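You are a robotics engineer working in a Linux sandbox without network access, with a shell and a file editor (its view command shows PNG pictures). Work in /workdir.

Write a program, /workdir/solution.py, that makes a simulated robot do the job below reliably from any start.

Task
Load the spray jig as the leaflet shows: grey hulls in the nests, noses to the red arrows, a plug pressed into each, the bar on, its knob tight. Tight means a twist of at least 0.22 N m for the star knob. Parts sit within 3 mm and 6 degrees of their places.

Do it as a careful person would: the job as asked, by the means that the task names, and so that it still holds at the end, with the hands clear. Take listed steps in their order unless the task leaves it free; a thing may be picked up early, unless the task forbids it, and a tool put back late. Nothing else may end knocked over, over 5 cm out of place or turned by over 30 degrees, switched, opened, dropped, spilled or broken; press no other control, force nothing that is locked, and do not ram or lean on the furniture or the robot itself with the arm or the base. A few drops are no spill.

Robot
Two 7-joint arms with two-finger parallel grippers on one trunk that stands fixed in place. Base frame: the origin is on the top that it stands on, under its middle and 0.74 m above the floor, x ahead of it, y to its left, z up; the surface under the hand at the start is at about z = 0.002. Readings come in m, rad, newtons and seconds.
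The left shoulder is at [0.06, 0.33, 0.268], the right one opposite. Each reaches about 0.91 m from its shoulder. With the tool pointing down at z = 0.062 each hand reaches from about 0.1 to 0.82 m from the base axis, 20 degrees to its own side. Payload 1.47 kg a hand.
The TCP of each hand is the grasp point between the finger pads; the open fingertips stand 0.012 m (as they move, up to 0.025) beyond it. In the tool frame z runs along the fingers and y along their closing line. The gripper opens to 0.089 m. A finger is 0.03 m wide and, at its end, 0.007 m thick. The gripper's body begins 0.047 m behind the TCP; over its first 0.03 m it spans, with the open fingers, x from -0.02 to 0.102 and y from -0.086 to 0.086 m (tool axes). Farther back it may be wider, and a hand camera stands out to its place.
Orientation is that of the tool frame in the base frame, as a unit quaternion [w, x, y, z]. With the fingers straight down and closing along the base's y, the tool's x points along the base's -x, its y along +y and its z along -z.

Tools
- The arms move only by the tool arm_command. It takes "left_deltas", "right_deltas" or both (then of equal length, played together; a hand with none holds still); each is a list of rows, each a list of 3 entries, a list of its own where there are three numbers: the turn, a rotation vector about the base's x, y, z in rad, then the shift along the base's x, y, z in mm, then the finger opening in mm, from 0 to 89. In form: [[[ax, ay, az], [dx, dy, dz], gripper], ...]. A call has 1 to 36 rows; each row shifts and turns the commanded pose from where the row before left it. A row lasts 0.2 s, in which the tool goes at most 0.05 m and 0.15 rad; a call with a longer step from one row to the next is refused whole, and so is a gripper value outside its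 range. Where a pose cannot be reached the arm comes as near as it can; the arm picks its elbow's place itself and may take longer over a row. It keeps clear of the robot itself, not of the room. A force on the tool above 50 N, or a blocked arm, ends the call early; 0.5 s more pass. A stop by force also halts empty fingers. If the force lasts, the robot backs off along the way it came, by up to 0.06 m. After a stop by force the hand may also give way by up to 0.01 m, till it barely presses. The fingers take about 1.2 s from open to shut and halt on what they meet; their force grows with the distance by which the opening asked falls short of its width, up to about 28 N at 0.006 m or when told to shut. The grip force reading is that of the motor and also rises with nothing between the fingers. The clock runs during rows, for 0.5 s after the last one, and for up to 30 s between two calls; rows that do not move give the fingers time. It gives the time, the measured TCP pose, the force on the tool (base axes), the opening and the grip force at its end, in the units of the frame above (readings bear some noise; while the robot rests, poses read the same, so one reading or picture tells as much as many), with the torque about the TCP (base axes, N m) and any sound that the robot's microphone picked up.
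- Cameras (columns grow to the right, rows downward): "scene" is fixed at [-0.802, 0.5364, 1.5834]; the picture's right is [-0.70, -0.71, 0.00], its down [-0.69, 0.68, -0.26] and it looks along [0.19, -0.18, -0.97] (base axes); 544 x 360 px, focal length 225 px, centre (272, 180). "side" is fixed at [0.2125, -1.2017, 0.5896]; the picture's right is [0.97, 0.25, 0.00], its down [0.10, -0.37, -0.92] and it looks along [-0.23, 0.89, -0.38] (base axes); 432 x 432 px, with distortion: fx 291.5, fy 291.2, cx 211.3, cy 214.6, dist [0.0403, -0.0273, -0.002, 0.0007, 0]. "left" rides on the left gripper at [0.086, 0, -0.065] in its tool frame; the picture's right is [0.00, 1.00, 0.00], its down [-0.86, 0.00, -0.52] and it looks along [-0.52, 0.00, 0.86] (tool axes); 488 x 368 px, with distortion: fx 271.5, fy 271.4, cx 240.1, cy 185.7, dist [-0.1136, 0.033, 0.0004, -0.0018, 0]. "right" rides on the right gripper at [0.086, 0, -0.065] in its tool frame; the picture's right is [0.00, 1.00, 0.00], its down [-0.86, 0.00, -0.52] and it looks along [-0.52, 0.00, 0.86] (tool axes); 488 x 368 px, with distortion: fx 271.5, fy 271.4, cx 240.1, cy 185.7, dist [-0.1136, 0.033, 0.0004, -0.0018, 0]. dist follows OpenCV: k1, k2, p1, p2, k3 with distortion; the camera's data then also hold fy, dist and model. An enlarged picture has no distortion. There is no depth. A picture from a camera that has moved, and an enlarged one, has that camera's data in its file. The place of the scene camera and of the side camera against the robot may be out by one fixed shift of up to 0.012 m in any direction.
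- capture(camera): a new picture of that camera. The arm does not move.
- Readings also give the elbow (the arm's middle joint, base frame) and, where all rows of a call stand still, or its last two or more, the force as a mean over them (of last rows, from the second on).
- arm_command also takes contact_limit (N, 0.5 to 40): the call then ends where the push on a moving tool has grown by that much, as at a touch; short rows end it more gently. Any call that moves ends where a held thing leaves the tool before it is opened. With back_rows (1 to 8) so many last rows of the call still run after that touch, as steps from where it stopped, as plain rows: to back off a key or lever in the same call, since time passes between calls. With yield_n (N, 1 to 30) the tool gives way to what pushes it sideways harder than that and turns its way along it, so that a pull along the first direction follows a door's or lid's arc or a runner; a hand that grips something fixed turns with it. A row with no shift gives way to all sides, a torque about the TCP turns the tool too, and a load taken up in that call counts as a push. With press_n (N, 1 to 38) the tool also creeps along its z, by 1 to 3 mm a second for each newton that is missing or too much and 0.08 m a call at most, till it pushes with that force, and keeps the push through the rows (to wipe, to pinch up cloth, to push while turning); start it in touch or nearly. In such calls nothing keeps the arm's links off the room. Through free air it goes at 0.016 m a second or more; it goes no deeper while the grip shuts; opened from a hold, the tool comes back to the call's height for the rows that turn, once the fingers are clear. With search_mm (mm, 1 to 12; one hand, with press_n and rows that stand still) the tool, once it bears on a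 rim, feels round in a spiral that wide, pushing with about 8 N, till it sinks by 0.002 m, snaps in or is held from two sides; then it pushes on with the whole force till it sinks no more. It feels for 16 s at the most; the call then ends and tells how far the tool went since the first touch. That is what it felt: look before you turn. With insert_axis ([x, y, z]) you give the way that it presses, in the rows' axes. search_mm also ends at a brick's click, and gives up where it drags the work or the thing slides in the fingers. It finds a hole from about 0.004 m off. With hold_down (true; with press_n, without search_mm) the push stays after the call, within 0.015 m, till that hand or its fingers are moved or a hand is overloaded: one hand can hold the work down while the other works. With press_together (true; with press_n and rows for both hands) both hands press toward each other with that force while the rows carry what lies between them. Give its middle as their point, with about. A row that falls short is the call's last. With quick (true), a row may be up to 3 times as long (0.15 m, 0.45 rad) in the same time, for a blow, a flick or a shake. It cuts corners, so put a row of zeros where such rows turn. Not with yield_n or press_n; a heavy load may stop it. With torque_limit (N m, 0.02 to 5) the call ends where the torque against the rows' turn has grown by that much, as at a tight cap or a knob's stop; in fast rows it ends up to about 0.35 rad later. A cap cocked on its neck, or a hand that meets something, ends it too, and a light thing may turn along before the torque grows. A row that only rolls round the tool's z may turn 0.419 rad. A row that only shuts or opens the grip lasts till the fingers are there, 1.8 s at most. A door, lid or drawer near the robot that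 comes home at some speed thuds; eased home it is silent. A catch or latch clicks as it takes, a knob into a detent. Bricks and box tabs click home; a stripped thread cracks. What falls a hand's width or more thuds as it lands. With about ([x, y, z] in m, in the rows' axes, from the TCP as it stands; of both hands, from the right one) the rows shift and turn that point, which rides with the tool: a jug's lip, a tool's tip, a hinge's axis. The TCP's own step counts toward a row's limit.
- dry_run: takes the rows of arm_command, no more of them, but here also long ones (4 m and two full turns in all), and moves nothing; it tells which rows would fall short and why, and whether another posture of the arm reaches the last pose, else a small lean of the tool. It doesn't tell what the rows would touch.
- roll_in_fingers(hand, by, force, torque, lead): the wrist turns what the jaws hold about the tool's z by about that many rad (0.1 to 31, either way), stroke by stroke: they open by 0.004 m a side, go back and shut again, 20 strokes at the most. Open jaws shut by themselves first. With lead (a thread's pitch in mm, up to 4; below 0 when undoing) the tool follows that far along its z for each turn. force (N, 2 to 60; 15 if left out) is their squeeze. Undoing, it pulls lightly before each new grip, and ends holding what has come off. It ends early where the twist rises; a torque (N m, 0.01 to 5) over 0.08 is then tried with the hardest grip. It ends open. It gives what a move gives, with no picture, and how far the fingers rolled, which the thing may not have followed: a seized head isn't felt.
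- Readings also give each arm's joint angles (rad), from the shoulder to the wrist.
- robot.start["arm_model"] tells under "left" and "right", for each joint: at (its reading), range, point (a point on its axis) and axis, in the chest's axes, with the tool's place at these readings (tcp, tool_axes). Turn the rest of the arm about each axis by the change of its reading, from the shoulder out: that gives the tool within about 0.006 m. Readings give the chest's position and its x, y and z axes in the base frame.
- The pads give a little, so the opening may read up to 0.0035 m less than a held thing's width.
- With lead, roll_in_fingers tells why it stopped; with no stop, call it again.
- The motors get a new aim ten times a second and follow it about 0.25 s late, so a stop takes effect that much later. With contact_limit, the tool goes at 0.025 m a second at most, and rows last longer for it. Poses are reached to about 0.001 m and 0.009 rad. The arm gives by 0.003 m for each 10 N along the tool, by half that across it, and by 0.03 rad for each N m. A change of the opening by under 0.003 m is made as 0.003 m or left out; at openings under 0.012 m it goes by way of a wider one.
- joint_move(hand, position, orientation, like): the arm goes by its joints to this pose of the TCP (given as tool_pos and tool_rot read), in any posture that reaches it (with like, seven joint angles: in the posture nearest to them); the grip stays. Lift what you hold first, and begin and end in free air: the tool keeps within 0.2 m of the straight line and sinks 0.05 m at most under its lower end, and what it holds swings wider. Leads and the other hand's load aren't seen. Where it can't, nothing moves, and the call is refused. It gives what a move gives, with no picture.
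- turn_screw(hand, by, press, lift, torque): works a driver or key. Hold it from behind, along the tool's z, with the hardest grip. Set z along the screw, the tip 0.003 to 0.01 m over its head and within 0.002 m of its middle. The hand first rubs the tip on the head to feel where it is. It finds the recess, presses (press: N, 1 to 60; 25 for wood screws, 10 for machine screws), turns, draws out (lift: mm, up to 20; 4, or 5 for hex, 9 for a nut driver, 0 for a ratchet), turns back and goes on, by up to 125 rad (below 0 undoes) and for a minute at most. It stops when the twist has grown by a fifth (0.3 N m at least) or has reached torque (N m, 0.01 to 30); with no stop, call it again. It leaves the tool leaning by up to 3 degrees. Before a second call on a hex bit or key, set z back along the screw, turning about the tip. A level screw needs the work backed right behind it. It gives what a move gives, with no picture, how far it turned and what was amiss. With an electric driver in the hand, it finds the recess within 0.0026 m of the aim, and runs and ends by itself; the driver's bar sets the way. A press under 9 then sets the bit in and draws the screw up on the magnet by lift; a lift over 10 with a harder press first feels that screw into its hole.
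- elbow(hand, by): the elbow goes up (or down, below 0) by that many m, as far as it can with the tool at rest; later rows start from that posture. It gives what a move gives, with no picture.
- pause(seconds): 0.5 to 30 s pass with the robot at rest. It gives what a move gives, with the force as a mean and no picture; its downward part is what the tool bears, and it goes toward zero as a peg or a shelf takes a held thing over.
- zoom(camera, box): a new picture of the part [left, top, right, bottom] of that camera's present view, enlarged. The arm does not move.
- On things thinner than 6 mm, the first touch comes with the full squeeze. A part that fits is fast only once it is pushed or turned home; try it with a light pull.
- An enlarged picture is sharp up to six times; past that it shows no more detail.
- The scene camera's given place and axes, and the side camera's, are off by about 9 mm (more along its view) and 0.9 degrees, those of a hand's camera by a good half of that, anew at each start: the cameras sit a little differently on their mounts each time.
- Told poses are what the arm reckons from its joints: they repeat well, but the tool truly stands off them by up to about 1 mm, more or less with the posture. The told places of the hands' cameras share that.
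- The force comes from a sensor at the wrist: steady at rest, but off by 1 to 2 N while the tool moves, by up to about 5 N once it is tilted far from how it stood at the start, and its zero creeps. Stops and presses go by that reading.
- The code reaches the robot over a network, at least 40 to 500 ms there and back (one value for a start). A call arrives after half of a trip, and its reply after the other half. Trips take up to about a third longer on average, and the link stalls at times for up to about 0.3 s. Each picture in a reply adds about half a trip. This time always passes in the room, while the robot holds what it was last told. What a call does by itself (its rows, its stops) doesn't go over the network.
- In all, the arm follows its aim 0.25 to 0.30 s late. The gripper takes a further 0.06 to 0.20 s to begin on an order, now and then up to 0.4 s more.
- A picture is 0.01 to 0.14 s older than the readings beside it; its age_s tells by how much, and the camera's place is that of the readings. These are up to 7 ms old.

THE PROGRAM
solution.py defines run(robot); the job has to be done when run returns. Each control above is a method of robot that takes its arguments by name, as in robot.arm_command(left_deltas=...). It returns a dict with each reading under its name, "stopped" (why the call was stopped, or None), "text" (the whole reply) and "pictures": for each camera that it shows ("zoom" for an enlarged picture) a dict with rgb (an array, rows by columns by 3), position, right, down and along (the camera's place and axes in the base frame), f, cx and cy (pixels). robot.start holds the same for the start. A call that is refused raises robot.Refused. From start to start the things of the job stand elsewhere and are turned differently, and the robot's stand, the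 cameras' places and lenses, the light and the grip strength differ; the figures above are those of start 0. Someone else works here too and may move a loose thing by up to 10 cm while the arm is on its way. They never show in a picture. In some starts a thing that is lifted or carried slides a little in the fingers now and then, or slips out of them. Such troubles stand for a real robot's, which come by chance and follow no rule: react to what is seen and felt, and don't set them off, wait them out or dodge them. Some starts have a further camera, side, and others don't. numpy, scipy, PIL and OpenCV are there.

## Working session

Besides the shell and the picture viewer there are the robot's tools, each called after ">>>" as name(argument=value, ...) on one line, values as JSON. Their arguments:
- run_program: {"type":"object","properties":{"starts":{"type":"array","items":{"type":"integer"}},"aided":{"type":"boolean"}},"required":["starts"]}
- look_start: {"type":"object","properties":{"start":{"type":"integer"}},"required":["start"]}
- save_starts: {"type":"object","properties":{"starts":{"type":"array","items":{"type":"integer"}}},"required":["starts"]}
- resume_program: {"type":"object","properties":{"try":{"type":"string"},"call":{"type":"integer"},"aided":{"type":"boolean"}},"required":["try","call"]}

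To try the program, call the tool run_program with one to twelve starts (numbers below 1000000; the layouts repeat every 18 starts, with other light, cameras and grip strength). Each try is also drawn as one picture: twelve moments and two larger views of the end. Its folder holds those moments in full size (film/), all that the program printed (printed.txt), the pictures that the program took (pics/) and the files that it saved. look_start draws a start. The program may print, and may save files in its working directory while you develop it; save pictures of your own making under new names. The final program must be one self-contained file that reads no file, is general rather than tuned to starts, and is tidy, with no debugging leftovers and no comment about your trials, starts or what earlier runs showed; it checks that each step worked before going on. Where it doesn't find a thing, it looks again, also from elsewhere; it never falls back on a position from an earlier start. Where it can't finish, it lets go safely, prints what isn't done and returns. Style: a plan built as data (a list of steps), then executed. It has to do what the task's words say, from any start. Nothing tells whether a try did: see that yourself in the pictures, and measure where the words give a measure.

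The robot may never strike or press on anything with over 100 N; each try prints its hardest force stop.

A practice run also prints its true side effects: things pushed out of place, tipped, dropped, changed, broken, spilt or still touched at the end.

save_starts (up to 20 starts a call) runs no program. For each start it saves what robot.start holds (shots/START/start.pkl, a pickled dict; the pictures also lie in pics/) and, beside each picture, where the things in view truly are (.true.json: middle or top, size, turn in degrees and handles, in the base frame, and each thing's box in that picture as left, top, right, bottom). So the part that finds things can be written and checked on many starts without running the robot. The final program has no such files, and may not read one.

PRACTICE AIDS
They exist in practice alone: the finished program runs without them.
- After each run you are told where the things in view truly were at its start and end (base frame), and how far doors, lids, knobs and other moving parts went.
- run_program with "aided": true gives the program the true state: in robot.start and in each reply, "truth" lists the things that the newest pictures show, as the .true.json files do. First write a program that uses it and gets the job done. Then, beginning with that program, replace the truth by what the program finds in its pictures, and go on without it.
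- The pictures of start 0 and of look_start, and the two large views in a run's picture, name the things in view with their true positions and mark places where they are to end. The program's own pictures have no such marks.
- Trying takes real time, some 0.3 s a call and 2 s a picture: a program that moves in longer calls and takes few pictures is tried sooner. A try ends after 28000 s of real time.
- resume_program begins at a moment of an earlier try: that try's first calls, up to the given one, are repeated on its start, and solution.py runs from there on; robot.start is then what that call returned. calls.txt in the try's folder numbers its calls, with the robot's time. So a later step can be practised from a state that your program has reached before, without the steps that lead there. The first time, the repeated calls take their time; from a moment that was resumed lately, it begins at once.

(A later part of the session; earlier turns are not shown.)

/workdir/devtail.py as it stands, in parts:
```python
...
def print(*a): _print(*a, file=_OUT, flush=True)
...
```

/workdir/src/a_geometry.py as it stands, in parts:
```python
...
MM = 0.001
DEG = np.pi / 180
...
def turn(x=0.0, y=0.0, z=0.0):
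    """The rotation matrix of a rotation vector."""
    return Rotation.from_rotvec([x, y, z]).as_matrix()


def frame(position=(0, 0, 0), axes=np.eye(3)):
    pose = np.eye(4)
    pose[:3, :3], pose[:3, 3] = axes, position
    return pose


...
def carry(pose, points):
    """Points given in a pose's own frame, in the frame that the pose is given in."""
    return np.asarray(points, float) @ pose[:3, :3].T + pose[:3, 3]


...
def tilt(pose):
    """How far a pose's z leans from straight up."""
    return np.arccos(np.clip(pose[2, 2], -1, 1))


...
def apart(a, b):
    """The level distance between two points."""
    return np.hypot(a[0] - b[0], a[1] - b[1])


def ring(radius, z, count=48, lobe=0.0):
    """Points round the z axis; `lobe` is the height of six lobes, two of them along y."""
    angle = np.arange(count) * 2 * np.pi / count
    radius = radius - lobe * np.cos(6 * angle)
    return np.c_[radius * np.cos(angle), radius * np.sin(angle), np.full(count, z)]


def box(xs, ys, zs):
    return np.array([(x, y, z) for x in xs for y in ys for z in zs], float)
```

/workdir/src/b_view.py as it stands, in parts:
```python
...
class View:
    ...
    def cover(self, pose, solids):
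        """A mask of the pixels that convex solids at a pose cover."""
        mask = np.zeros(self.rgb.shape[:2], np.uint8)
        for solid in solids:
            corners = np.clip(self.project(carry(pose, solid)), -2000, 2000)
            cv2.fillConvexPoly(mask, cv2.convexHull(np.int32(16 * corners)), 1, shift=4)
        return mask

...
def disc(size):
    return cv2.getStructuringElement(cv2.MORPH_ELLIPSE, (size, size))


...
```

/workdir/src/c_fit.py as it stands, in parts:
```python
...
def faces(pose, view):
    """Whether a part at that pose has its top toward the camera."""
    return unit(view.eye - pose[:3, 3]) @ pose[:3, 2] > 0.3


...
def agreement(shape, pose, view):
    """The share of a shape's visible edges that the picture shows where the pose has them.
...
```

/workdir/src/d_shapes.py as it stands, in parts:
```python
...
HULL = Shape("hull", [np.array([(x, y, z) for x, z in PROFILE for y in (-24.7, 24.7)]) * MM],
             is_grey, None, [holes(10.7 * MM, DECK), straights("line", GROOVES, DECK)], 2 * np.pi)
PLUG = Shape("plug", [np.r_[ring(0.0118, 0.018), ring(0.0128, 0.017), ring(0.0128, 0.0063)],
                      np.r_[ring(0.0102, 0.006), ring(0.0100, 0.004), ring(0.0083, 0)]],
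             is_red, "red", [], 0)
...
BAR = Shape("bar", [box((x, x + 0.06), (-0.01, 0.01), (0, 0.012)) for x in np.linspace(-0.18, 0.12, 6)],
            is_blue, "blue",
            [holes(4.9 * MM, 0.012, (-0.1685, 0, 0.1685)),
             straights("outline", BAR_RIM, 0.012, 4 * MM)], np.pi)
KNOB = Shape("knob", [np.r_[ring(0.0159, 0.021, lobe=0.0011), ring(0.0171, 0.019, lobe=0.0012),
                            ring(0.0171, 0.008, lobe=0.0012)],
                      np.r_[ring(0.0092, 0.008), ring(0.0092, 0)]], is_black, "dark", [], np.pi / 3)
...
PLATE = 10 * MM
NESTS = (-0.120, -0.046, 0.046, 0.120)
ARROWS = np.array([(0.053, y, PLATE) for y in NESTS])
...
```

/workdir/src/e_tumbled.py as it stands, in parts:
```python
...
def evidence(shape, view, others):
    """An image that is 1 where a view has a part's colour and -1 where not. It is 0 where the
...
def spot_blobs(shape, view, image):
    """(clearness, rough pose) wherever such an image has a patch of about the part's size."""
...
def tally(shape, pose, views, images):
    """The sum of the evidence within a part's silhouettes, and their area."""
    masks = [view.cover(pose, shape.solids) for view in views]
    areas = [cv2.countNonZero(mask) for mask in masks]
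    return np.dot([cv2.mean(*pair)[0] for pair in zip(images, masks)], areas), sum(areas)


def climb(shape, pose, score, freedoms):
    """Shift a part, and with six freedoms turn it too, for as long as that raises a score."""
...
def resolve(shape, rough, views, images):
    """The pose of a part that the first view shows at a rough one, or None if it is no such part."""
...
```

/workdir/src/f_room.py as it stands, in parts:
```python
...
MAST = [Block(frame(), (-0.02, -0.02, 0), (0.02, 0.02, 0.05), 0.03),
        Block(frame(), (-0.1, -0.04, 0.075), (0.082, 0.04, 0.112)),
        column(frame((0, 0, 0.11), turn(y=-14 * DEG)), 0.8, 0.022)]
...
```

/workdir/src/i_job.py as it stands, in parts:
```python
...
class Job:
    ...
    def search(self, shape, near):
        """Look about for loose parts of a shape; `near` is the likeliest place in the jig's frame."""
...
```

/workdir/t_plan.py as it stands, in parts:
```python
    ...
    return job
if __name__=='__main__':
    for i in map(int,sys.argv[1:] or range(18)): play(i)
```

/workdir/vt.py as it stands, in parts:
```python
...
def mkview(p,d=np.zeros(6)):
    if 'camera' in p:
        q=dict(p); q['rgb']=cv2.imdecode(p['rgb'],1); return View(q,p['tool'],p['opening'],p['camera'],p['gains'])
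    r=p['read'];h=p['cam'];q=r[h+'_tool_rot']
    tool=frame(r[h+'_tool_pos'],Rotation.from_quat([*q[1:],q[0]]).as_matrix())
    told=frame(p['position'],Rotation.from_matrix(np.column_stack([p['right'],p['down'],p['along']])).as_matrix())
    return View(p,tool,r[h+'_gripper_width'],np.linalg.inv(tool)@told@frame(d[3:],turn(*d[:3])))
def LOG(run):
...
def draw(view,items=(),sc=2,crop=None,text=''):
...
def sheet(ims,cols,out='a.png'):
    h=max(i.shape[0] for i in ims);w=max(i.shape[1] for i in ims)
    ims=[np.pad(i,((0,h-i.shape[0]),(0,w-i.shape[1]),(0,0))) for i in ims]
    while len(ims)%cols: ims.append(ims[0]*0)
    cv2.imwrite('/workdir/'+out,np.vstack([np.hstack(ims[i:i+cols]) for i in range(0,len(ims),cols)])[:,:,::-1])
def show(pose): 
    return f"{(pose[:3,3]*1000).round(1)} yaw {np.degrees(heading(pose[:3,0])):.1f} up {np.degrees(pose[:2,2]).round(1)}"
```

```bash
cd /workdir; for s in 2 3 4 5 6 7; do echo "== $s"; grep -E "^(DROP|Not done|CRASH)|^[a-z].*: |RESOLVE|SETDOWN" runs/033_start$s/dev.txt | grep -v "^Done" | sed -E 's/ +/ /g; s/rough \[[^]]*\] //; s/ err \[[^]]*\]//; s/ cpu [0-9]+//' | uniq -c | cut -c4-175 | head -40; done
```

```text
== 2
   1 DROP hull 0.4 [ 0.364 -0.329 0.1 ]
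   1 hull in nest 4: the hull slipped out of the fingers
   1  RESOLVE hull x3 -> [362.4 -330.7 4.8] yaw -176.5 up(0.0,0.0,1.00) tilt 0 | true [0.365, -0.331, 0.017] yaw -86.0 tilt 0
   1 hull in nest 4: the hull is not where it was seen
   1  RESOLVE hull x3 -> [302.9 -367.2 4.6] yaw -177.0 up(0.0,0.0,1.00) tilt 0 | true [0.306, -0.367, 0.017] yaw -87.0 tilt 0
   1 DROP plug 1.0 [ 0.366 -0.159 0.088]
   1 plug in hull 4: the plug slipped out of the fingers
   1  RESOLVE plug x3 -> [365.1 -159.7 25.6] yaw -0.0 up(0.0,0.0,1.00) tilt 0 | true [0.364, -0.16, 0.034] yaw -43.0 tilt 0
   1  RESOLVE plug x3 -> [258.7 306.9 5.1] yaw -0.3 up(0.0,0.0,1.00) tilt 0 | true [0.259, 0.307, 0.015] yaw -65.0 tilt 0
   1  RESOLVE plug x3 -> [293.3 231.8 5.1] yaw 0.0 up(0.0,0.0,1.00) tilt 0 | true [0.293, 0.233, 0.015] yaw -65.0 tilt 0
   1 bar on its posts: the bar slipped out of the fingers
   1  RESOLVE bar x3 -> [487.2 -108.9 1.8] yaw 91.1 up(0.0,0.0,1.00) tilt 0 | true [0.485, -0.109, 0.008] yaw -89.0 tilt 0
   1 DROP knob 1.0 [ 0.369 -0.035 0.093]
   1 knob tight: the knob slipped out of the fingers
   1  RESOLVE knob x3 -> [371.6 -20.2 70.6] yaw -4.6 up(4.6,57.1,-0.00) tilt 90 | true [0.371, -0.01, 0.07] yaw 173.0 tilt 90
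   1 knob tight: the knob has to be set down and taken anew
   1  SETDOWN [361.9 -400.8 6.3] yaw -57.6 up(-0.0,0.0,1.00) tilt 0 att [-150. 58. 0.]
   1  RESOLVE knob x3 -> [361.0 -400.9 4.6] yaw -6.3 up(0.0,0.0,1.00) tilt 0 | true [0.36, -0.4, 0.016] yaw 114.0 tilt 0
== 3
   1 DROP hull 0.0 [0.348 0.376 0.1 ]
   1 hull in nest 1: the hull slipped out of the fingers
   1  RESOLVE hull x3 -> [360.0 381.3 4.9] yaw 154.7 up(0.0,0.0,1.00) tilt 0 | true [0.364, 0.38, 0.017] yaw -115.0 tilt 0
   1  RESOLVE hull x3 -> [365.5 -355.8 5.5] yaw -172.4 up(0.0,0.0,1.00) tilt 0 | true [0.369, -0.356, 0.017] yaw -82.0 tilt 0
   1  RESOLVE hull x3 -> [359.3 -273.8 5.3] yaw 11.6 up(0.0,0.0,1.00) tilt 0 | true [0.355, -0.275, 0.017] yaw 102.0 tilt 0
   1 DROP plug 0.0 [0.23 0.403 0.087]
   1 plug in hull 1: the plug slipped out of the fingers
   1  RESOLVE plug x3 -> [226.8 410.2 18.1] yaw 40.4 up(-37.4,43.4,0.03) tilt 88 | true [0.221, 0.417, 0.018] yaw -139.0 tilt 90
   1 plug in hull 1: the plug has to be set down and taken anew
   1  SETDOWN [385.3 372.2 8.5] yaw 169.1 up(0.0,-14.8,0.97) tilt 15 att [-90. -28. 0.]
   1  RESOLVE plug x3 -> [385.1 372.7 5.8] yaw 0.0 up(0.0,0.0,1.00) tilt 0 | true [0.385, 0.372, 0.015] yaw 57.0 tilt 0
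   1 DROP bar 0.7 [0.409 0.017 0.107]
   1 bar on its posts: the bar slipped out of the fingers
   1  RESOLVE bar x3 -> [409.9 15.5 30.8] yaw 89.5 up(0.0,0.0,1.00) tilt 0 | true [0.409, 0.015, 0.038] yaw -91.0 tilt 0
   1 DROP knob 0.0 [0.178 0.057 0.089]
   1 knob tight: the knob slipped out of the fingers
   1  RESOLVE knob x3 -> [205.1 17.8 21.5] yaw 31.6 up(2.7,-0.1,-1.00) tilt 177 | true [0.205, 0.018, 0.011] yaw -28.0 tilt 177
   1 knob tight: the knob has to be set down and taken anew
   1  SETDOWN [360.0 359.0 27.6] yaw 30.0 up(28.6,-49.6,0.00) tilt 90 att [120. 66. -0.]
   1  RESOLVE knob x3 -> [353.5 356.7 21.3] yaw 21.4 up(21.0,-53.3,-0.01) tilt 91 | true [0.357, 0.347, 0.022] yaw -159.0 tilt 90
   1 knob tight: the knob has to be set down and taken anew
   1  SETDOWN [165.1 -150.0 8.8] yaw 1.1 up(0.0,0.0,1.00) tilt 0 att [90. 59. 0.]
   1  RESOLVE knob x3 -> [164.9 -150.2 -0.2] yaw 0.3 up(0.0,0.0,1.00) tilt 0 | true [0.165, -0.15, 0.011] yaw 120.0 tilt 0
== 4
   1 hull in nest 2: the hull is not where it was seen
   1 DROP hull 0.7 [0.333 0.21 0.098]
   1 hull in nest 1: the hull slipped out of the fingers
   1  RESOLVE hull x3 -> [340.8 299.8 30.0] yaw -22.9 up(2.3,-3.2,-1.00) tilt 176 | true [0.335, 0.302, 0.019] yaw 67.0 tilt 175
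   1 hull in nest 1: the hull has to be set down and taken anew
   1  SETDOWN [374.9 377.5 48.2] yaw -90.0 up(-0.0,52.9,0.38) tilt 68 att [-90. 87. -0.]
   1  RESOLVE hull x3 -> [375.1 363.8 5.3] yaw 89.9 up(0.0,0.0,1.00) tilt 0 | true [0.375, 0.36, 0.017] yaw 180.0 tilt 0
   1  RESOLVE hull x3 -> [374.6 -317.8 5.8] yaw -7.5 up(0.0,0.0,1.00) tilt 0 | true [0.37, -0.316, 0.017] yaw 83.0 tilt 0
   1  RESOLVE hull x3 -> [353.0 -397.5 5.9] yaw 168.4 up(0.0,0.0,1.00) tilt 0 | true [0.357, -0.397, 0.017] yaw -101.0 tilt 0
   1 DROP plug 0.0 [0.221 0.411 0.092]
   1 plug in hull 1: the plug slipped out of the fingers
   1  RESOLVE plug x3 -> [189.8 417.4 25.2] yaw -11.0 up(-16.6,4.1,-0.95) tilt 163 | true [0.188, 0.419, 0.018] yaw -105.0 tilt 160
   1 plug in hull 1: the plug has to be set down and taken anew
   1  SETDOWN [374.9 380.3 18.6] yaw -0.0 up(0.0,57.3,0.00) tilt 90 att [ 90. -29. -0.]
   1  RESOLVE plug x3 -> [375.2 379.9 17.8] yaw 1.3 up(-1.3,57.3,-0.01) tilt 90 | true [0.375, 0.389, 0.018] yaw -180.0 tilt 90
   1 plug in hull 1: the plug has to be set down and taken anew
   1  SETDOWN [354.3 328.3 7.8] yaw -30.2 up(3.7,6.5,0.99) tilt 8 att [-120. 61. 0.]
   1  RESOLVE plug x3 -> [354.2 327.6 5.3] yaw 0.0 up(0.0,0.0,1.00) tilt 0 | true [0.354, 0.328, 0.015] yaw 117.0 tilt 0
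   1 DROP bar 0.7 [0.36 0.001 0.095]
   1 bar on its posts: the bar slipped out of the fingers
   1  RESOLVE bar x3 -> None
   1  RESOLVE bar x3 -> [401.8 4.2 11.7] yaw 90.3 up(-57.1,-0.3,0.07) tilt 86 | true [0.395, 0.003, 0.012] yaw -90.0 tilt 90
   1 bar on its posts: the bar has to be set down and taken anew
   1  SETDOWN [139.0 29.4 26.9] yaw 95.6 up(-40.5,0.0,0.71) tilt 45 att [-85. -5. -45.]
   1  RESOLVE bar x2 -> [119.8 25.7 9.8] yaw 95.0 up(57.0,5.0,-0.04) tilt 92 | true [0.126, 0.027, 0.01] yaw -85.0 tilt 90
   1 bar on its posts: the right arm can't get there
   1  RESOLVE bar x2 -> [118.8 25.3 8.9] yaw 95.1 up(57.1,5.1,-0.02) tilt 91 | true [0.126, 0.027, 0.01] yaw -85.0 tilt 90
   1 bar on its posts: the bar has to be set down and taken anew
   1  SETDOWN [210.5 89.4 42.7] yaw 100.9 up(40.5,0.0,0.71) tilt 45 att [ 93. -3. -45.]
   3  RESOLVE bar x3 -> None
   1 bar on its posts: no loose bar is to be seen
   2  RESOLVE bar x3 -> None
   1 bar on its posts: no loose bar is to be seen
   3  RESOLVE bar x3 -> None
   1 bar on its posts: no loose bar is to be seen
   3  RESOLVE bar x3 -> None
   1 bar on its posts: no loose bar is to be seen
   2  RESOLVE bar x3 -> None
   1 bar on its posts: no loose bar is to be seen
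   2  RESOLVE bar x3 -> None
== 5
   1 DROP hull 0.7 [0.368 0.133 0.106]
   1 hull in nest 1: the hull slipped out of the fingers
   1  RESOLVE hull x3 -> [382.9 73.9 37.1] yaw -165.2 up(-0.4,-0.1,-1.00) tilt 180 | true [0.388, 0.076, 0.024] yaw 106.0 tilt 180
   1 hull in nest 1: the hull has to be set down and taken anew
   1  SETDOWN [404.7 331.5 38.8] yaw 90.0 up(-0.0,52.9,0.38) tilt 68 att [-90. 81. -0.]
   1  RESOLVE hull x3 -> [405.2 318.5 6.4] yaw 91.1 up(0.0,0.0,1.00) tilt 0 | true [0.405, 0.315, 0.017] yaw -179.0 tilt 0
   1 hull in nest 1: the hull slipped out of the fingers
   1  RESOLVE hull x3 -> [405.7 300.0 6.0] yaw 91.3 up(0.0,0.0,1.00) tilt 0 | true [0.406, 0.297, 0.017] yaw -179.0 tilt 0
   1  RESOLVE hull x3 -> [390.9 -374.8 6.0] yaw 0.3 up(0.0,0.0,1.00) tilt 0 | true [0.387, -0.374, 0.017] yaw 91.0 tilt 0
   1  RESOLVE hull x3 -> [380.6 -456.7 5.8] yaw 176.4 up(0.0,0.0,1.00) tilt 0 | true [0.385, -0.456, 0.017] yaw -93.0 tilt 0
   1 plug in hull 3: the plug is not where it was seen
   1 DROP plug 0.7 [ 0.361 -0.175 0.09 ]
   1 plug in hull 3: the plug slipped out of the fingers
   1  RESOLVE plug x3 -> [471.8 -176.8 20.1] yaw 6.4 up(-1.1,-0.1,-1.00) tilt 179 | true [0.471, -0.176, 0.011] yaw -137.0 tilt 180
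   1 plug in hull 3: the plug has to be set down and taken anew
   1  SETDOWN [422.6 -411.6 20.1] yaw 167.4 up(-0.0,-56.8,-0.13) tilt 97 att [-90. -26. 0.]
   1  RESOLVE plug x3 -> [423.1 -408.9 18.2] yaw -0.1 up(0.2,-57.2,0.06) tilt 87 | true [0.423, -0.417, 0.018] yaw 0.0 tilt 90
   1 plug in hull 3: the plug has to be set down and taken anew
   1  SETDOWN [362.8 -360.4 6.8] yaw 144.7 up(0.0,-0.0,1.00) tilt 0 att [-120. 65. 0.]
   1  RESOLVE plug x3 -> [362.5 -361.2 5.7] yaw 12.7 up(0.0,0.0,1.00) tilt 0 | true [0.363, -0.361, 0.015] yaw 162.0 tilt 0
   1  RESOLVE plug x3 -> [265.6 -453.7 5.9] yaw -0.0 up(0.0,0.0,1.00) tilt 0 | true [0.266, -0.453, 0.015] yaw -91.0 tilt 0
   1  RESOLVE plug x3 -> [247.9 284.4 6.3] yaw 12.8 up(0.0,0.0,1.00) tilt 0 | true [0.248, 0.285, 0.015] yaw -88.0 tilt 0
   1  RESOLVE plug x3 -> [246.0 366.3 6.6] yaw 0.0 up(0.0,0.0,1.00) tilt 0 | true [0.246, 0.367, 0.015] yaw -88.0 tilt 0
   1 bar on its posts: the bar slipped out of the fingers
   1  RESOLVE bar x3 -> [504.8 -80.9 1.6] yaw 90.3 up(0.0,0.0,1.00) tilt 0 | true [0.504, -0.081, 0.008] yaw -90.0 tilt 0
   1 DROP knob 1.0 [ 0.362 -0.045 0.092]
   1 knob tight: the knob slipped out of the fingers
   1  RESOLVE knob x3 -> [260.1 -170.8 22.7] yaw 8.3 up(0.2,2.2,-1.00) tilt 178 | true [0.26, -0.17, 0.012] yaw -51.0 tilt 180
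   1 knob tight: the knob has to be set down and taken anew
   1  SETDOWN [382.6 -429.9 25.7] yaw -180.0 up(0.0,-57.3,0.00) tilt 90 att [90. 66. 0.]
   1  RESOLVE knob x3 -> [379.0 -411.8 12.9] yaw -19.9 up(15.5,41.4,0.64) tilt 50 | true [0.382, -0.404, 0.02] yaw -152.0 tilt 51
   1 knob tight: the knob has to be set down and taken anew
   1  SETDOWN [322.6 -440.3 9.3] yaw -59.0 up(-0.0,0.0,1.00) tilt 0 att [-150. 50. 0.]
   1  RESOLVE knob x3 -> [323.6 -437.9 5.9] yaw 3.5 up(0.0,0.0,1.00) tilt 0 | true [0.324, -0.437, 0.016] yaw -176.0 tilt 0
== 6
   1 DROP hull 0.4 [0.402 0.204 0.1 ]
   1 hull in nest 2: the hull slipped out of the fingers
   1  RESOLVE hull x3 -> [402.2 191.9 9.5] yaw -176.9 up(-0.5,7.0,0.99) tilt 7 | true [0.406, 0.193, 0.02] yaw -87.0 tilt 7
   1 hull in nest 2: the hull has to be set down and taken anew
   1  SETDOWN [123.1 -156.9 3.5] yaw 119.9 up(-0.0,-0.0,1.00) tilt 0 att [120. 32. 0.]
   1  RESOLVE hull x3 -> [328.0 -351.5 4.7] yaw -6.2 up(0.0,0.0,1.00) tilt 0 | true [0.324, -0.352, 0.017] yaw 84.0 tilt 0
   1  RESOLVE hull x3 -> [425.7 247.8 6.0] yaw -171.8 up(0.0,0.0,1.00) tilt 0 | true [0.43, 0.248, 0.017] yaw -82.0 tilt 0
   1  RESOLVE hull x3 -> [309.0 -431.6 5.0] yaw 169.9 up(0.0,0.0,1.00) tilt 0 | true [0.312, -0.433, 0.017] yaw -100.0 tilt 0
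   1  RESOLVE hull x3 -> None
   1  RESOLVE hull x3 -> [160.1 -153.6 15.3] yaw -89.8 up(-33.1,-13.2,-0.78) tilt 142 | true [0.127, -0.161, 0.011] yaw -151.0 tilt 0
   1 hull in nest 4: the hull is out of reach
   1  RESOLVE hull x3 -> None
   1  RESOLVE hull x3 -> [162.7 -112.3 3.2] yaw 86.4 up(-31.3,-30.6,-0.64) tilt 130 | true [0.127, -0.161, 0.011] yaw -151.0 tilt 0
   1 hull in nest 4: the hull is out of reach
   1  RESOLVE hull x3 -> [157.7 -274.6 37.7] yaw -138.5 up(-29.9,29.5,-0.68) tilt 133 | true [0.127, -0.161, 0.011] yaw -151.0 tilt 0
   1 hull in nest 4: the hull is not where it was seen
   1  RESOLVE hull x3 -> [115.2 -322.6 63.2] yaw -116.7 up(-46.3,28.7,-0.31) tilt 108 | true [0.127, -0.161, 0.011] yaw -151.0 tilt 0
   1 hull in nest 4: the hull is out of reach
   1  RESOLVE hull x3 -> [169.2 -214.5 34.8] yaw 98.2 up(-32.8,-3.2,-0.82) tilt 145 | true [0.127, -0.161, 0.011] yaw -151.0 tilt 0
   1 hull in nest 4: the left arm can't get there
   1  RESOLVE hull x3 -> [156.3 -206.0 47.0] yaw -73.2 up(-12.7,-9.2,-0.96) tilt 164 | true [0.127, -0.161, 0.011] yaw -151.0 tilt 0
   1 hull in nest 4: the fingers did not shut on the hull
   1  RESOLVE hull x3 -> [161.1 -114.5 5.3] yaw 84.6 up(-28.9,-30.4,-0.68) tilt 133 | true [0.127, -0.161, 0.011] yaw -151.0 tilt 0
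   1 hull in nest 4: the hull is out of reach
   1  RESOLVE hull x3 -> [167.9 -101.4 6.2] yaw 78.4 up(-25.4,-27.6,-0.76) tilt 139 | true [0.127, -0.161, 0.011] yaw -151.0 tilt 0
   1 hull in nest 4: the right hand met something on its way down
   1  RESOLVE hull x3 -> [157.3 -126.0 18.4] yaw -170.1 up(-14.7,-28.8,-0.83) tilt 146 | true [0.127, -0.161, 0.011] yaw -151.0 tilt 0
   1 hull in nest 4: the left hand met something on its way down
   1  RESOLVE hull x3 -> [157.8 -127.5 16.5] yaw -168.8 up(-12.8,-26.5,-0.86) tilt 149 | true [0.126, -0.158, 0.011] yaw -151.0 tilt 0
   1 hull in nest 4: the right hand met something on its way down
   1  RESOLVE hull x3 -> [168.5 -126.0 16.1] yaw 11.7 up(-16.5,-26.4,-0.84) tilt 147 | true [0.126, -0.158, 0.011] yaw -151.0 tilt 0
   1 hull in nest 4: the hull is not where it was seen
   1  RESOLVE hull x3 -> [156.1 -151.2 16.3] yaw -90.3 up(-25.6,-13.5,-0.86) tilt 150 | true [0.126, -0.158, 0.011] yaw -151.0 tilt 0
   1 hull in nest 4: the hull is out of reach
   1  RESOLVE hull x3 -> [159.0 -124.4 18.9] yaw -170.4 up(-14.4,-26.6,-0.85) tilt 148 | true [0.126, -0.158, 0.011] yaw -151.0 tilt 0
   1 hull in nest 4: the right hand met something on its way down
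   1  RESOLVE hull x3 -> [158.7 -120.7 20.1] yaw -170.7 up(-13.5,-30.4,-0.81) tilt 145 | true [0.126, -0.158, 0.011] yaw -151.0 tilt 0
   1 hull in nest 4: the right hand met something on its way down
   1  RESOLVE hull x3 -> [156.4 -124.2 19.0] yaw -172.1 up(-12.6,-30.2,-0.82) tilt 145 | true [0.126, -0.158, 0.011] yaw -151.0 tilt 0
   1 hull in nest 4: the left hand met something on its way down
== 7
   1 DROP hull 0.4 [0.352 0.27 0.114]
   1 hull in nest 2: the hull slipped out of the fingers
   1  RESOLVE hull x3 -> [390.7 335.6 39.5] yaw 85.1 up(-10.2,0.0,-0.98) tilt 170 | true [0.369, 0.355, 0.017] yaw -68.0 tilt 0
   1 hull in nest 2: the hull has to be set down and taken anew
   1  SETDOWN [148.9 -161.9 38.0] yaw -120.0 up(-26.5,-45.8,0.38) tilt 68 att [60. 80. -0.]
   1  RESOLVE hull x3 -> [171.4 -122.7 -0.5] yaw -119.6 up(0.0,0.0,1.00) tilt 0 | true [0.169, -0.127, 0.011] yaw 151.0 tilt 0
   1 hull in nest 2: the hull is not where it was seen
   1  RESOLVE hull x3 -> [171.6 -122.8 -0.4] yaw -119.5 up(0.0,0.0,1.00) tilt 0 | true [0.169, -0.127, 0.011] yaw 151.0 tilt 0
   1 hull in nest 2: the hull is not where it was seen
   1  RESOLVE hull x3 -> [182.8 -117.9 22.9] yaw -94.9 up(-10.8,-17.8,-0.93) tilt 159 | true [0.169, -0.127, 0.011] yaw 151.0 tilt 0
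   1 hull in nest 2: the left hand met something on its way down
   1  RESOLVE hull x3 -> [194.2 -155.3 -0.2] yaw 90.0 up(0.0,0.0,1.00) tilt 0 | true [0.194, -0.16, 0.011] yaw -180.0 tilt 0
   1 hull in nest 2: the hull has to be set down and taken anew
   1  SETDOWN [165.4 157.4 8.0] yaw 90.0 up(0.0,-7.5,0.99) tilt 8 att [-90. -15. 0.]
   1  RESOLVE hull x3 -> [166.9 155.4 -0.0] yaw 89.8 up(0.0,0.0,1.00) tilt 0 | true [0.167, 0.151, 0.011] yaw 180.0 tilt 0
   1  RESOLVE hull x3 -> [365.0 353.8 5.1] yaw -158.0 up(0.0,0.0,1.00) tilt 0 | true [0.369, 0.355, 0.017] yaw -68.0 tilt 0
   1  RESOLVE hull x3 -> [369.1 -310.8 5.0] yaw -11.0 up(0.0,0.0,1.00) tilt 0 | true [0.365, -0.31, 0.017] yaw 79.0 tilt 0
   1  RESOLVE hull x3 -> [343.1 -389.3 5.2] yaw 165.3 up(0.0,0.0,1.00) tilt 0 | true [0.346, -0.39, 0.017] yaw -105.0 tilt 0
   1 DROP plug 1.0 [0.356 0.063 0.092]
   1 plug in hull 2: the plug slipped out of the fingers
   1  RESOLVE plug x3 -> [276.7 -34.7 20.3] yaw -0.1 up(-3.5,-2.8,-1.00) tilt 175 | true [0.276, -0.036, 0.011] yaw 104.0 tilt 180
   1 plug in hull 2: the plug has to be set down and taken anew
   1  SETDOWN [381.3 418.5 15.9] yaw 30.0 up(28.6,-49.6,0.00) tilt 90 att [-60. -21. 0.]
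   1  RESOLVE plug x3 -> [380.8 419.5 18.7] yaw 29.6 up(29.1,-49.3,-0.02) tilt 91 | true [0.386, 0.412, 0.018] yaw -151.0 tilt 90
   1 plug in hull 2: the plug has to be set down and taken anew
   1  SETDOWN [405.2 371.7 7.9] yaw 66.7 up(3.7,-6.5,0.99) tilt 8 att [120. 62. 0.]
   1  RESOLVE plug x3 -> [405.8 371.0 5.8] yaw -0.0 up(0.0,0.0,1.00) tilt 0 | true [0.406, 0.371, 0.015] yaw -139.0 tilt 0
   1  RESOLVE plug x3 -> [225.9 377.9 5.4] yaw 0.0 up(0.0,0.0,1.00) tilt 0 | true [0.226, 0.378, 0.015] yaw -65.0 tilt 0
   1 DROP knob 0.4 [ 0.273 -0.014 0.091]
   1 knob tight: the knob slipped out of the fingers
   1  RESOLVE knob x3 -> [262.3 -7.7 8.7] yaw 40.3 up(-44.1,1.9,0.64) tilt 50 | true [0.254, -0.008, 0.016] yaw 135.0 tilt 51
   1 knob tight: the knob has to be set down and taken anew
   1  SETDOWN [385.8 410.7 4.6] yaw 60.5 up(-0.0,0.1,1.00) tilt 0 att [-150. -29. 0.]
   1  RESOLVE knob x3 -> [385.0 409.8 5.0] yaw 1.9 up(0.0,0.0,1.00) tilt 0 | true [0.385, 0.41, 0.016] yaw -178.0 tilt 0
```

```bash
cd /workdir && n=$(grep -n "DROP bar" runs/033_start4/dev.txt | head -1 | cut -d: -f1); W=165 ./L 033_start4 $n $((n+95)) | grep -v "sight \|fit track\|look_at<\|follow<rise\|set_fingers"; grep -n "RESOLVE hull x3 .*None" runs/033_start6/dev.txt | head -1 | cut -c1-20; n=$(grep -n "RESOLVE hull x3 .*None" runs/033_start6/dev.txt | head -1 | cut -d: -f1); W=165 ./L 033_start6 $((n-16)) $((n+7)) | grep "pic\|sight hull\|RESOLVE"
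```

```text
DROP bar 0.7 [0.36 0.001 0.095]
 #359 578s r lay_bar<achieve [350.3 -420.7 249.9] [162.6 0.2 -0.1] F[1.0, 1.0, 0.1] w0.0 
bar on its posts: the bar slipped out of the fingers
 RESOLVE bar x3 rough [394. 28. 18.] -> None cpu 3
 #369 601s l swing<travel<park<use [349.7 440.3 249.8] [-159.1 -0. 0.2] F[0.0, 0.3, 0.6] w25.5 
 RESOLVE bar x3 rough [397. -28. 18.] -> [401.8 4.2 11.7] yaw 90.3 up(-57.1,-0.3,0.07) tilt 86 | true [0.395, 0.003, 0.012] yaw -90.0 tilt 90 err [0.8 1.2 0.2] cpu 3
 CHOOSE right [401.8 4.2 11.7] yaw 90.3 up(-57.1,-0.3,0.07) cost 8.8 att [-90. 0. -4.] w 12+16 cpu 0.9
 #379 623s r swing<travel<pick<load [399.8 4.3 104.1] [-89.7 -0.2 -4.3] F[0.3, 1.0, 0.0] w28.0 
 #380 pic124 r look<pick<load<lay_bar 
 #381 626s r feel<sink<pick<load [399.4 4. 59.3] [-89.9 0.1 -4.1] F[0.5, 0.7, 0.1] w28.0 
 #382 pic125 r look<pick<load<lay_bar 
 #383 629s r feel<sink<pick<load [397.5 4.6 34.1] [-89.9 0.1 -4.1] F[-0.4, 1.0, 1.7] w28.0 
 #384 pic126 r look<pick<load<lay_bar 
 #387 pic127 r look<regard<pick<load HELD bar [-1.3 -0.7 22.6] tilt 94 dyaw -89
 fit regard bar x1 [401.7 4.1 90.7] yaw 90.5 up(-57.2,-0.5,0.07) moved [0. 0. 0.] agree [0.0] | true [0.395, 0.003, 0.091] yaw -89.0 tilt 94 err [0.7 1. 0.1]
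bar on its posts: the bar has to be set down and taken anew
 #389 638s r swing<travel<put_aside<make_ready [150.2 32.5 142.3] [-85. -5.1 -45.2] F[0.7, 1.3, -2.2] w12.0 
 SETDOWN [139.0 29.4 26.9] yaw 95.6 up(-40.5,0.0,0.71) tilt 45 att [-85. -5. -45.]
 #391 645s r feel<set_down<put_aside<make_ready [150.7 33.2 37.6] [-84.6 -4.3 -45.3] F[-0.1, 0.7, 0.5] w12.0 
 #393 649s r feel<release<set_down<put_aside [179.3 37.6 65.7] [-84.6 -5. -45.3] F[0.6, 1.4, -0.3] w22.7 
 #397 joint_move REFUSED it found no way there; nothing moved
 #399 joint_move REFUSED it found no way there; nothing moved
 RESOLVE bar x2 rough [127. 18. 18.] -> [119.8 25.7 9.8] yaw 95.0 up(57.0,5.0,-0.04) tilt 92 | true [0.126, 0.027, 0.01] yaw -85.0 tilt 90 err [-0.3 -0.8 -0.4] cpu 2
 CHOOSE right [119.8 25.7 9.8] yaw 95.0 up(57.0,5.0,-0.04) cost 9.3 att [97. 45. 3.] w 12+16 cpu 0.9
 #406 joint_move REFUSED it found no way there; nothing moved
 #407 675s r swing<travel<pick<load [329.2 -180.5 103. ] [-150.9 -0.1 -0.3] F[0.3, 1.1, 0.4] w27.7 
 #408 joint_move REFUSED it found no way there; nothing moved
 #410 joint_move REFUSED it found no way there; nothing moved
bar on its posts: the right arm can't get there
 #413 joint_move REFUSED it found no way there; nothing moved
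 #415 joint_move REFUSED it found no way there; nothing moved
 RESOLVE bar x2 rough [127. 21. 18.] -> [118.8 25.3 8.9] yaw 95.1 up(57.1,5.1,-0.02) tilt 91 | true [0.126, 0.027, 0.01] yaw -85.0 tilt 90 err [-1.2 -1.2 -1.2] cpu 2
 CHOOSE left [118.8 25.3 8.9] yaw 95.1 up(57.1,5.1,-0.02) cost 9.5 att [95. 12. 0.] w 12+16 cpu 1.2
 #421 699s r swing<travel<park<use [349.8 -421. 250.2] [162.9 0.1 -0. ] F[0.6, 0.9, 0.1] w27.7 
238:      RESOLVE hu
 #139 pic51 r look<regard<touch_down<insert HELD hull [-21.4 0.8 18.2] tilt 0 dyaw 0
 #142 pic52 r look<nest_hull<achieve 
 #144 pic53 r look<look_at<overlook<lookouts 
 #146 pic54 r look<look_at<examine<search 
 #148 pic55 r look<look_at<examine<search 
 RESOLVE hull x3 rough [145. -321. 18.] -> None cpu 3
 #150 pic56 r look<look_at<examine<search 
 #152 pic57 r look<look_at<examine<search 
 RESOLVE hull x3 rough [219. -137. 18.] -> [160.1 -153.6 15.3] yaw -89.8 up(-33.1,-13.2,-0.78) tilt 142 | true [0.127, -0.161, 0.011] yaw -151.0 tilt 0 err [26.9 8.7
```

```bash
cd /workdir && cat > q1.py <<'EOF'
from vt import *
ims=[]
L=LOG('033_start6')
for k in (53,56,57):
    v=mkview(L[k]); ims.append(draw(v,[],1,None,f'6 {k}'))
for k in (53,56,57):
    v=mkview(L[k]); e=evidence(HULL,v,[]); ims.append(np.uint8(np.repeat(e[...,None]*100+100,3,2)))
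L=LOG('033_start4')
ks=[k for k,p in enumerate(L) if 'examine' in p['tag']][-2:]
for k in [ks[0]-1]+ks:
    v=mkview(L[k]); ims.append(draw(v,[],1,None,f'4 {k}'))
sheet(ims,3)
EOF
python3 q1.py
```

```text
(no output)
```

View /workdir/a.png

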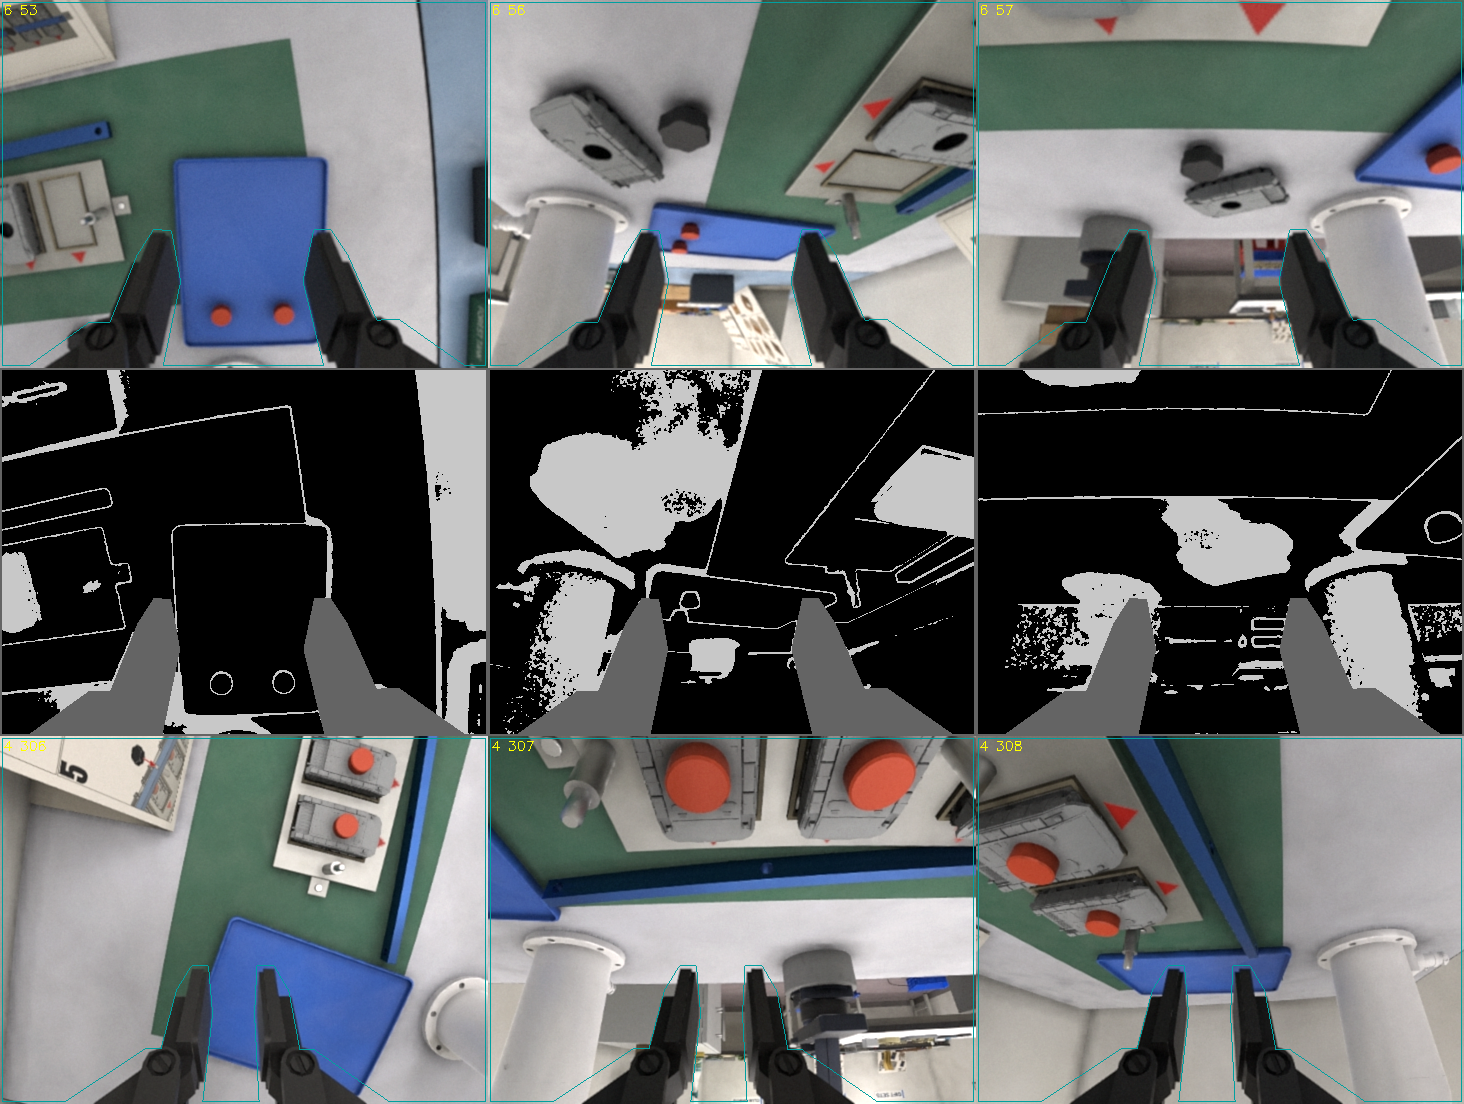

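```bash
cd /workdir && cat > q6.py <<'EOF'
# replay the resolves of drop runs offline
from vt import *
import re,sys,os
def cases(run):
    L=LOG(run); last=None; out=[]
    for line in open(glob.glob(f'runs/{run}*/dev.txt')[0]):
        m=re.search(r'pic(\d+) . (\S+)',line)
        if m:
            if 'overlook' in m[2]: first=int(m[1]); ks=[]
            elif 'examine' in m[2]: ks.append(int(m[1]))
        m=re.search(r'RESOLVE (\w+) x(\d) rough \[(.*?)\]',line)
        if m:
            shape={'hull':HULL,'plug':PLUG,'bar':BAR,'knob':KNOB}[m[1]]
            out.append((shape,[first]+ks,np.array(m[3].split(),float)*MM,L)); ks=[]
    return out
def traces(shape,v,p):
    jig=p['jig']; others=[(pose,[box(*zip(np.subtract(low,radius),np.add(high,radius)))]) for pose,low,high,radius in MAST]
    if shape is PLUG: others+=[(jig@frame(a),[ring(0.012,0,8)]) for a in ARROWS]
    if shape in(HULL,PLUG):
        for y in NESTS:
            seat=jig@frame((0,y,PLATE if shape is HULL else 0.0242)); m=carry(seat,shape.middle)
            if any(t['name'].endswith(shape.name) and np.linalg.norm(m-t['centre'])<0.004 and t.get('tilt',0)<2 for t in p['truth']): others.append((seat,shape.solids))
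    return evidence(shape,v,others)
def band(shape,pose,views,images):
    s=a=0
    for v,im in zip(views,images):
        m=v.cover(pose,shape.solids); b=cv2.dilate(m,disc(17))-cv2.dilate(m,disc(7)); s+=im[b>0].sum(); a+=(im[b>0]!=0).sum()
    return s/max(a,1)
if __name__=='__main__':
  for run in sys.argv[2:]:
    seen=set()
    for shape,ks,mid,L in cases(run):
        if shape.name not in sys.argv[1] or len(ks)<2: continue
        key=tuple((mid/0.01).round())
        if key in seen: continue
        seen.add(key)
        views=[mkview(L[k]) for k in ks]; ims=[traces(shape,v,L[k]) for v,k in zip(views,ks)]
        bl=[r for c,r in spot_blobs(shape,views[0],ims[0])]
        if not bl: print('noblob'); continue
        rough=min(bl,key=lambda r:apart(carry(r,shape.middle),mid))
        pose=resolve(shape,rough,views,ims)
        T=[t for k in ks for t in L[k]['truth'] if t['name'].endswith(shape.name)]
        if pose is None: print(run,ks,shape.name,'None',(mid*1000).round(),min([round(apart(t['centre'],mid)*1000) for t in T] or [999])); continue
        m=carry(pose,shape.middle); t=min(T,key=lambda t:np.linalg.norm(m-t['centre'])) if T else dict(centre=np.zeros(3))
        h,a=tally(shape,pose,views,ims)
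        print(run,ks,shape.name,'err',round(np.linalg.norm(m-t['centre'])*1000),'tilt',round(tilt(pose)/DEG),t.get('tilt'),'fill',round(h/a,2),'band',round(band(shape,pose,views,ims),2))
EOF
python3 q6.py hull 033_start2 033_start4 033_start5 033_start6 033_start7 032_start44; python3 q6.py bar 033_start4 033_start3
```

```text
033_start2 [45, 46, 47] hull err 3 tilt 0 0 fill 0.91 band -0.9
033_start2 [50, 51, 52] hull err 3 tilt 0 0 fill 0.93 band -0.97
033_start4 [23, 24, 25] hull err 1 tilt 176 175 fill 0.93 band -0.97
033_start4 [30, 31, 32] hull err 1 tilt 0 0 fill 0.89 band -0.91
033_start4 [40, 41, 42] hull err 1 tilt 0 0 fill 0.9 band -0.73
033_start4 [50, 51, 52] hull err 1 tilt 0 0 fill 0.92 band -0.95
033_start5 [21, 22, 23] hull err 2 tilt 178 180 fill 0.88 band -0.89
033_start5 [28, 29, 30] hull err 2 tilt 0 0 fill 0.9 band -0.86
033_start5 [34, 35, 36] hull err 3 tilt 0 0 fill 0.92 band -0.9
033_start5 [44, 45, 46] hull err 2 tilt 0 0 fill 0.89 band -0.78
033_start5 [54, 55, 56] hull err 1 tilt 0 0 fill 0.74 band -0.99
033_start6 [13, 14, 15] hull err 1 tilt 7 7 fill 0.95 band -0.35
033_start6 [20, 21, 22] hull err 2 tilt 0 0 fill 0.88 band -0.69
033_start6 [33, 34, 35] hull err 1 tilt 0 0 fill 0.91 band -1.0
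033_start6 [43, 44, 45] hull err 2 tilt 0 0 fill 0.85 band -0.96
033_start6 [53, 54, 55] hull None [ 145. -321.   18.] 161
033_start6 [53, 56, 57] hull err 29 tilt 142 0 fill 0.82 band 0.17
033_start6 [58, 61, 62] hull err 46 tilt 133 0 fill 0.82 band 0.45
033_start6 [63, 64, 65] hull err 112 tilt 121 0 fill 0.56 band 0.06
033_start6 [74, 75, 76] hull err 51 tilt 159 0 fill 0.75 band 0.24
033_start6 [81, 82, 83] hull err 48 tilt 134 0 fill 0.83 band 0.41
033_start6 [89, 90, 91] hull err 45 tilt 146 0 fill 0.97 band 0.3
033_start6 [94, 95, 96] hull err 42 tilt 149 0 fill 0.97 band 0.37
033_start6 [99, 100, 101] hull err 39 tilt 152 0 fill 0.97 band 0.44
033_start6 [103, 104, 105] hull err 26 tilt 149 0 fill 0.94 band 0.34
033_start6 [106, 107, 108] hull err 45 tilt 146 0 fill 0.96 band 0.26
033_start7 [13, 14, 15] hull err 33 tilt 168 0 fill 0.83 band -0.03
033_start7 [20, 21, 22] hull err 10 tilt 0 0 fill 0.89 band 0.16
033_start7 [24, 25, 26] hull err 10 tilt 0 0 fill 0.88 band 0.22
033_start7 [28, 29, 30] hull err 16 tilt 158 0 fill 0.95 band 0.23
033_start7 [33, 34, 35] hull err 1 tilt 1 0 fill 0.94 band -0.2
033_start7 [40, 41, 42] hull err 1 tilt 0 0 fill 0.99 band 0.51
033_start7 [50, 51, 52] hull err 1 tilt 0 0 fill 0.9 band -1.0
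033_start7 [60, 61, 62] hull err 2 tilt 0 0 fill 0.89 band -0.75
033_start7 [70, 71, 72] hull err 2 tilt 0 0 fill 0.9 band -0.95
032_start44 [41, 42, 43] hull err 2 tilt 4 3 fill 0.91 band -0.73
032_start44 [48, 49, 50] hull err 2 tilt 0 0 fill 0.9 band -0.95
033_start4 [117, 118, 119] bar err 3 tilt 95 90 fill 0.81 band -0.99
033_start4 [121, 122, 123] bar err 2 tilt 85 90 fill 0.82 band -1.0
033_start4 [128, 129] bar err 1 tilt 93 90 fill 0.79 band -1.0
033_start4 [136, 137, 138] bar None [226.  62.  18.] 31
033_start4 [140, 141, 142] bar None [212. 214.  18.] 121
033_start4 [143, 144, 145] bar None [223.  94.  18.] 1
033_start4 [150, 151, 152] bar None [224.  74.  18.] 19
033_start4 [164, 165, 166] bar None [224.  75.  18.] 18
033_start4 [168, 169, 170] bar err 108 tilt 90 90 fill 0.8 band -0.47
noblob
033_start4 [202, 203, 204] bar None [219. 150.  18.] 57
033_start4 [210, 211, 212] bar None [225.  64.  18.] 29
033_start4 [306, 307, 308] bar None [220. 122.  18.] 29
033_start3 [98, 99, 100] bar err 1 tilt 0 0 fill 0.86 band -0.88
```

```bash
cd /workdir && cat > q7.py <<'EOF'
from q6 import *
run='033_start4'; ims_=[]
for shape,ks,mid,L in cases(run):
    if ks[0] not in (143,168,136): continue
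    views=[mkview(L[k]) for k in ks]; ims=[traces(shape,v,L[k]) for v,k in zip(views,ks)]
    t=[t for k in ks for t in L[k]['truth'] if t['name'].endswith('bar')][0]; print(t['centre'],t['yaw'],t['tilt'])
    for roll in (90,-90):
        pose=frame(t['centre'],turn(z=(t['yaw']+180)*DEG)@turn(x=roll*DEG))@frame(-BAR.middle)
        pose=climb(BAR,pose,lambda p:tally(BAR,p,views,ims)[0],6)
        h,a=tally(BAR,pose,views,ims); print(ks,roll,show(pose),round(h/a,2),[(bool(faces(pose,v)),round(agreement(BAR,pose,v),2)) for v in views])
    rough=min([r for c,r in spot_blobs(shape,views[0],ims[0])],key=lambda r:apart(carry(r,shape.middle),mid)); print('rough',show(rough))
    if ks[0]==143:
        for v,e in zip(views,ims): ims_.append(draw(v,[(BAR,pose)],1))
        for v,e in zip(views,ims):
            im=np.uint8(np.repeat(e[...,None]*100+100,3,2)); im[...,0][v.cover(pose,BAR.solids)>0]=255; ims_.append(im)
sheet(ims_,3)
EOF
python3 q7.py
```

```text
[0.222, 0.093, 0.012] -85.0 90
[136, 137, 138] 90 [217.6  96.7  12.3] yaw 94.5 up [56.3  4.3] 0.75 [(False, np.float64(0.0)), (True, np.float64(0.18)), (False, np.float64(0.0))]
[136, 137, 138] -90 [229.4  97.6  14.4] yaw 94.5 up [-56.3  -4.3] 0.75 [(False, np.float64(0.0)), (False, np.float64(0.0)), (False, np.float64(0.0))]
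rough [226.   62.1  12. ] yaw 95.5 up [0. 0.]
[0.222, 0.093, 0.012] -85.0 90
[143, 144, 145] 90 [217.6  98.6  11. ] yaw 95.0 up [56.2  4.9] 0.79 [(False, np.float64(0.0)), (False, np.float64(0.0)), (True, np.float64(0.03))]
[143, 144, 145] -90 [229.4  99.7  13. ] yaw 95.0 up [-56.2  -4.9] 0.79 [(False, np.float64(0.0)), (False, np.float64(0.0)), (False, np.float64(0.0))]
rough [223.3  90.7  12. ] yaw 95.5 up [0. 0.]
[0.222, 0.093, 0.012] -85.0 90
[168, 169, 170] 90 [216.1  91.5  10. ] yaw 94.7 up [57.1  4.7] 0.79 [(False, np.float64(0.0)), (True, np.float64(0.16)), (False, np.float64(0.0))]
[168, 169, 170] -90 [228.1  92.5  10. ] yaw 94.7 up [-57.1  -4.7] 0.79 [(False, np.float64(0.0)), (False, np.float64(0.0)), (False, np.float64(0.0))]
rough [210.9 216.8  12. ] yaw 95.5 up [0. 0.]
```

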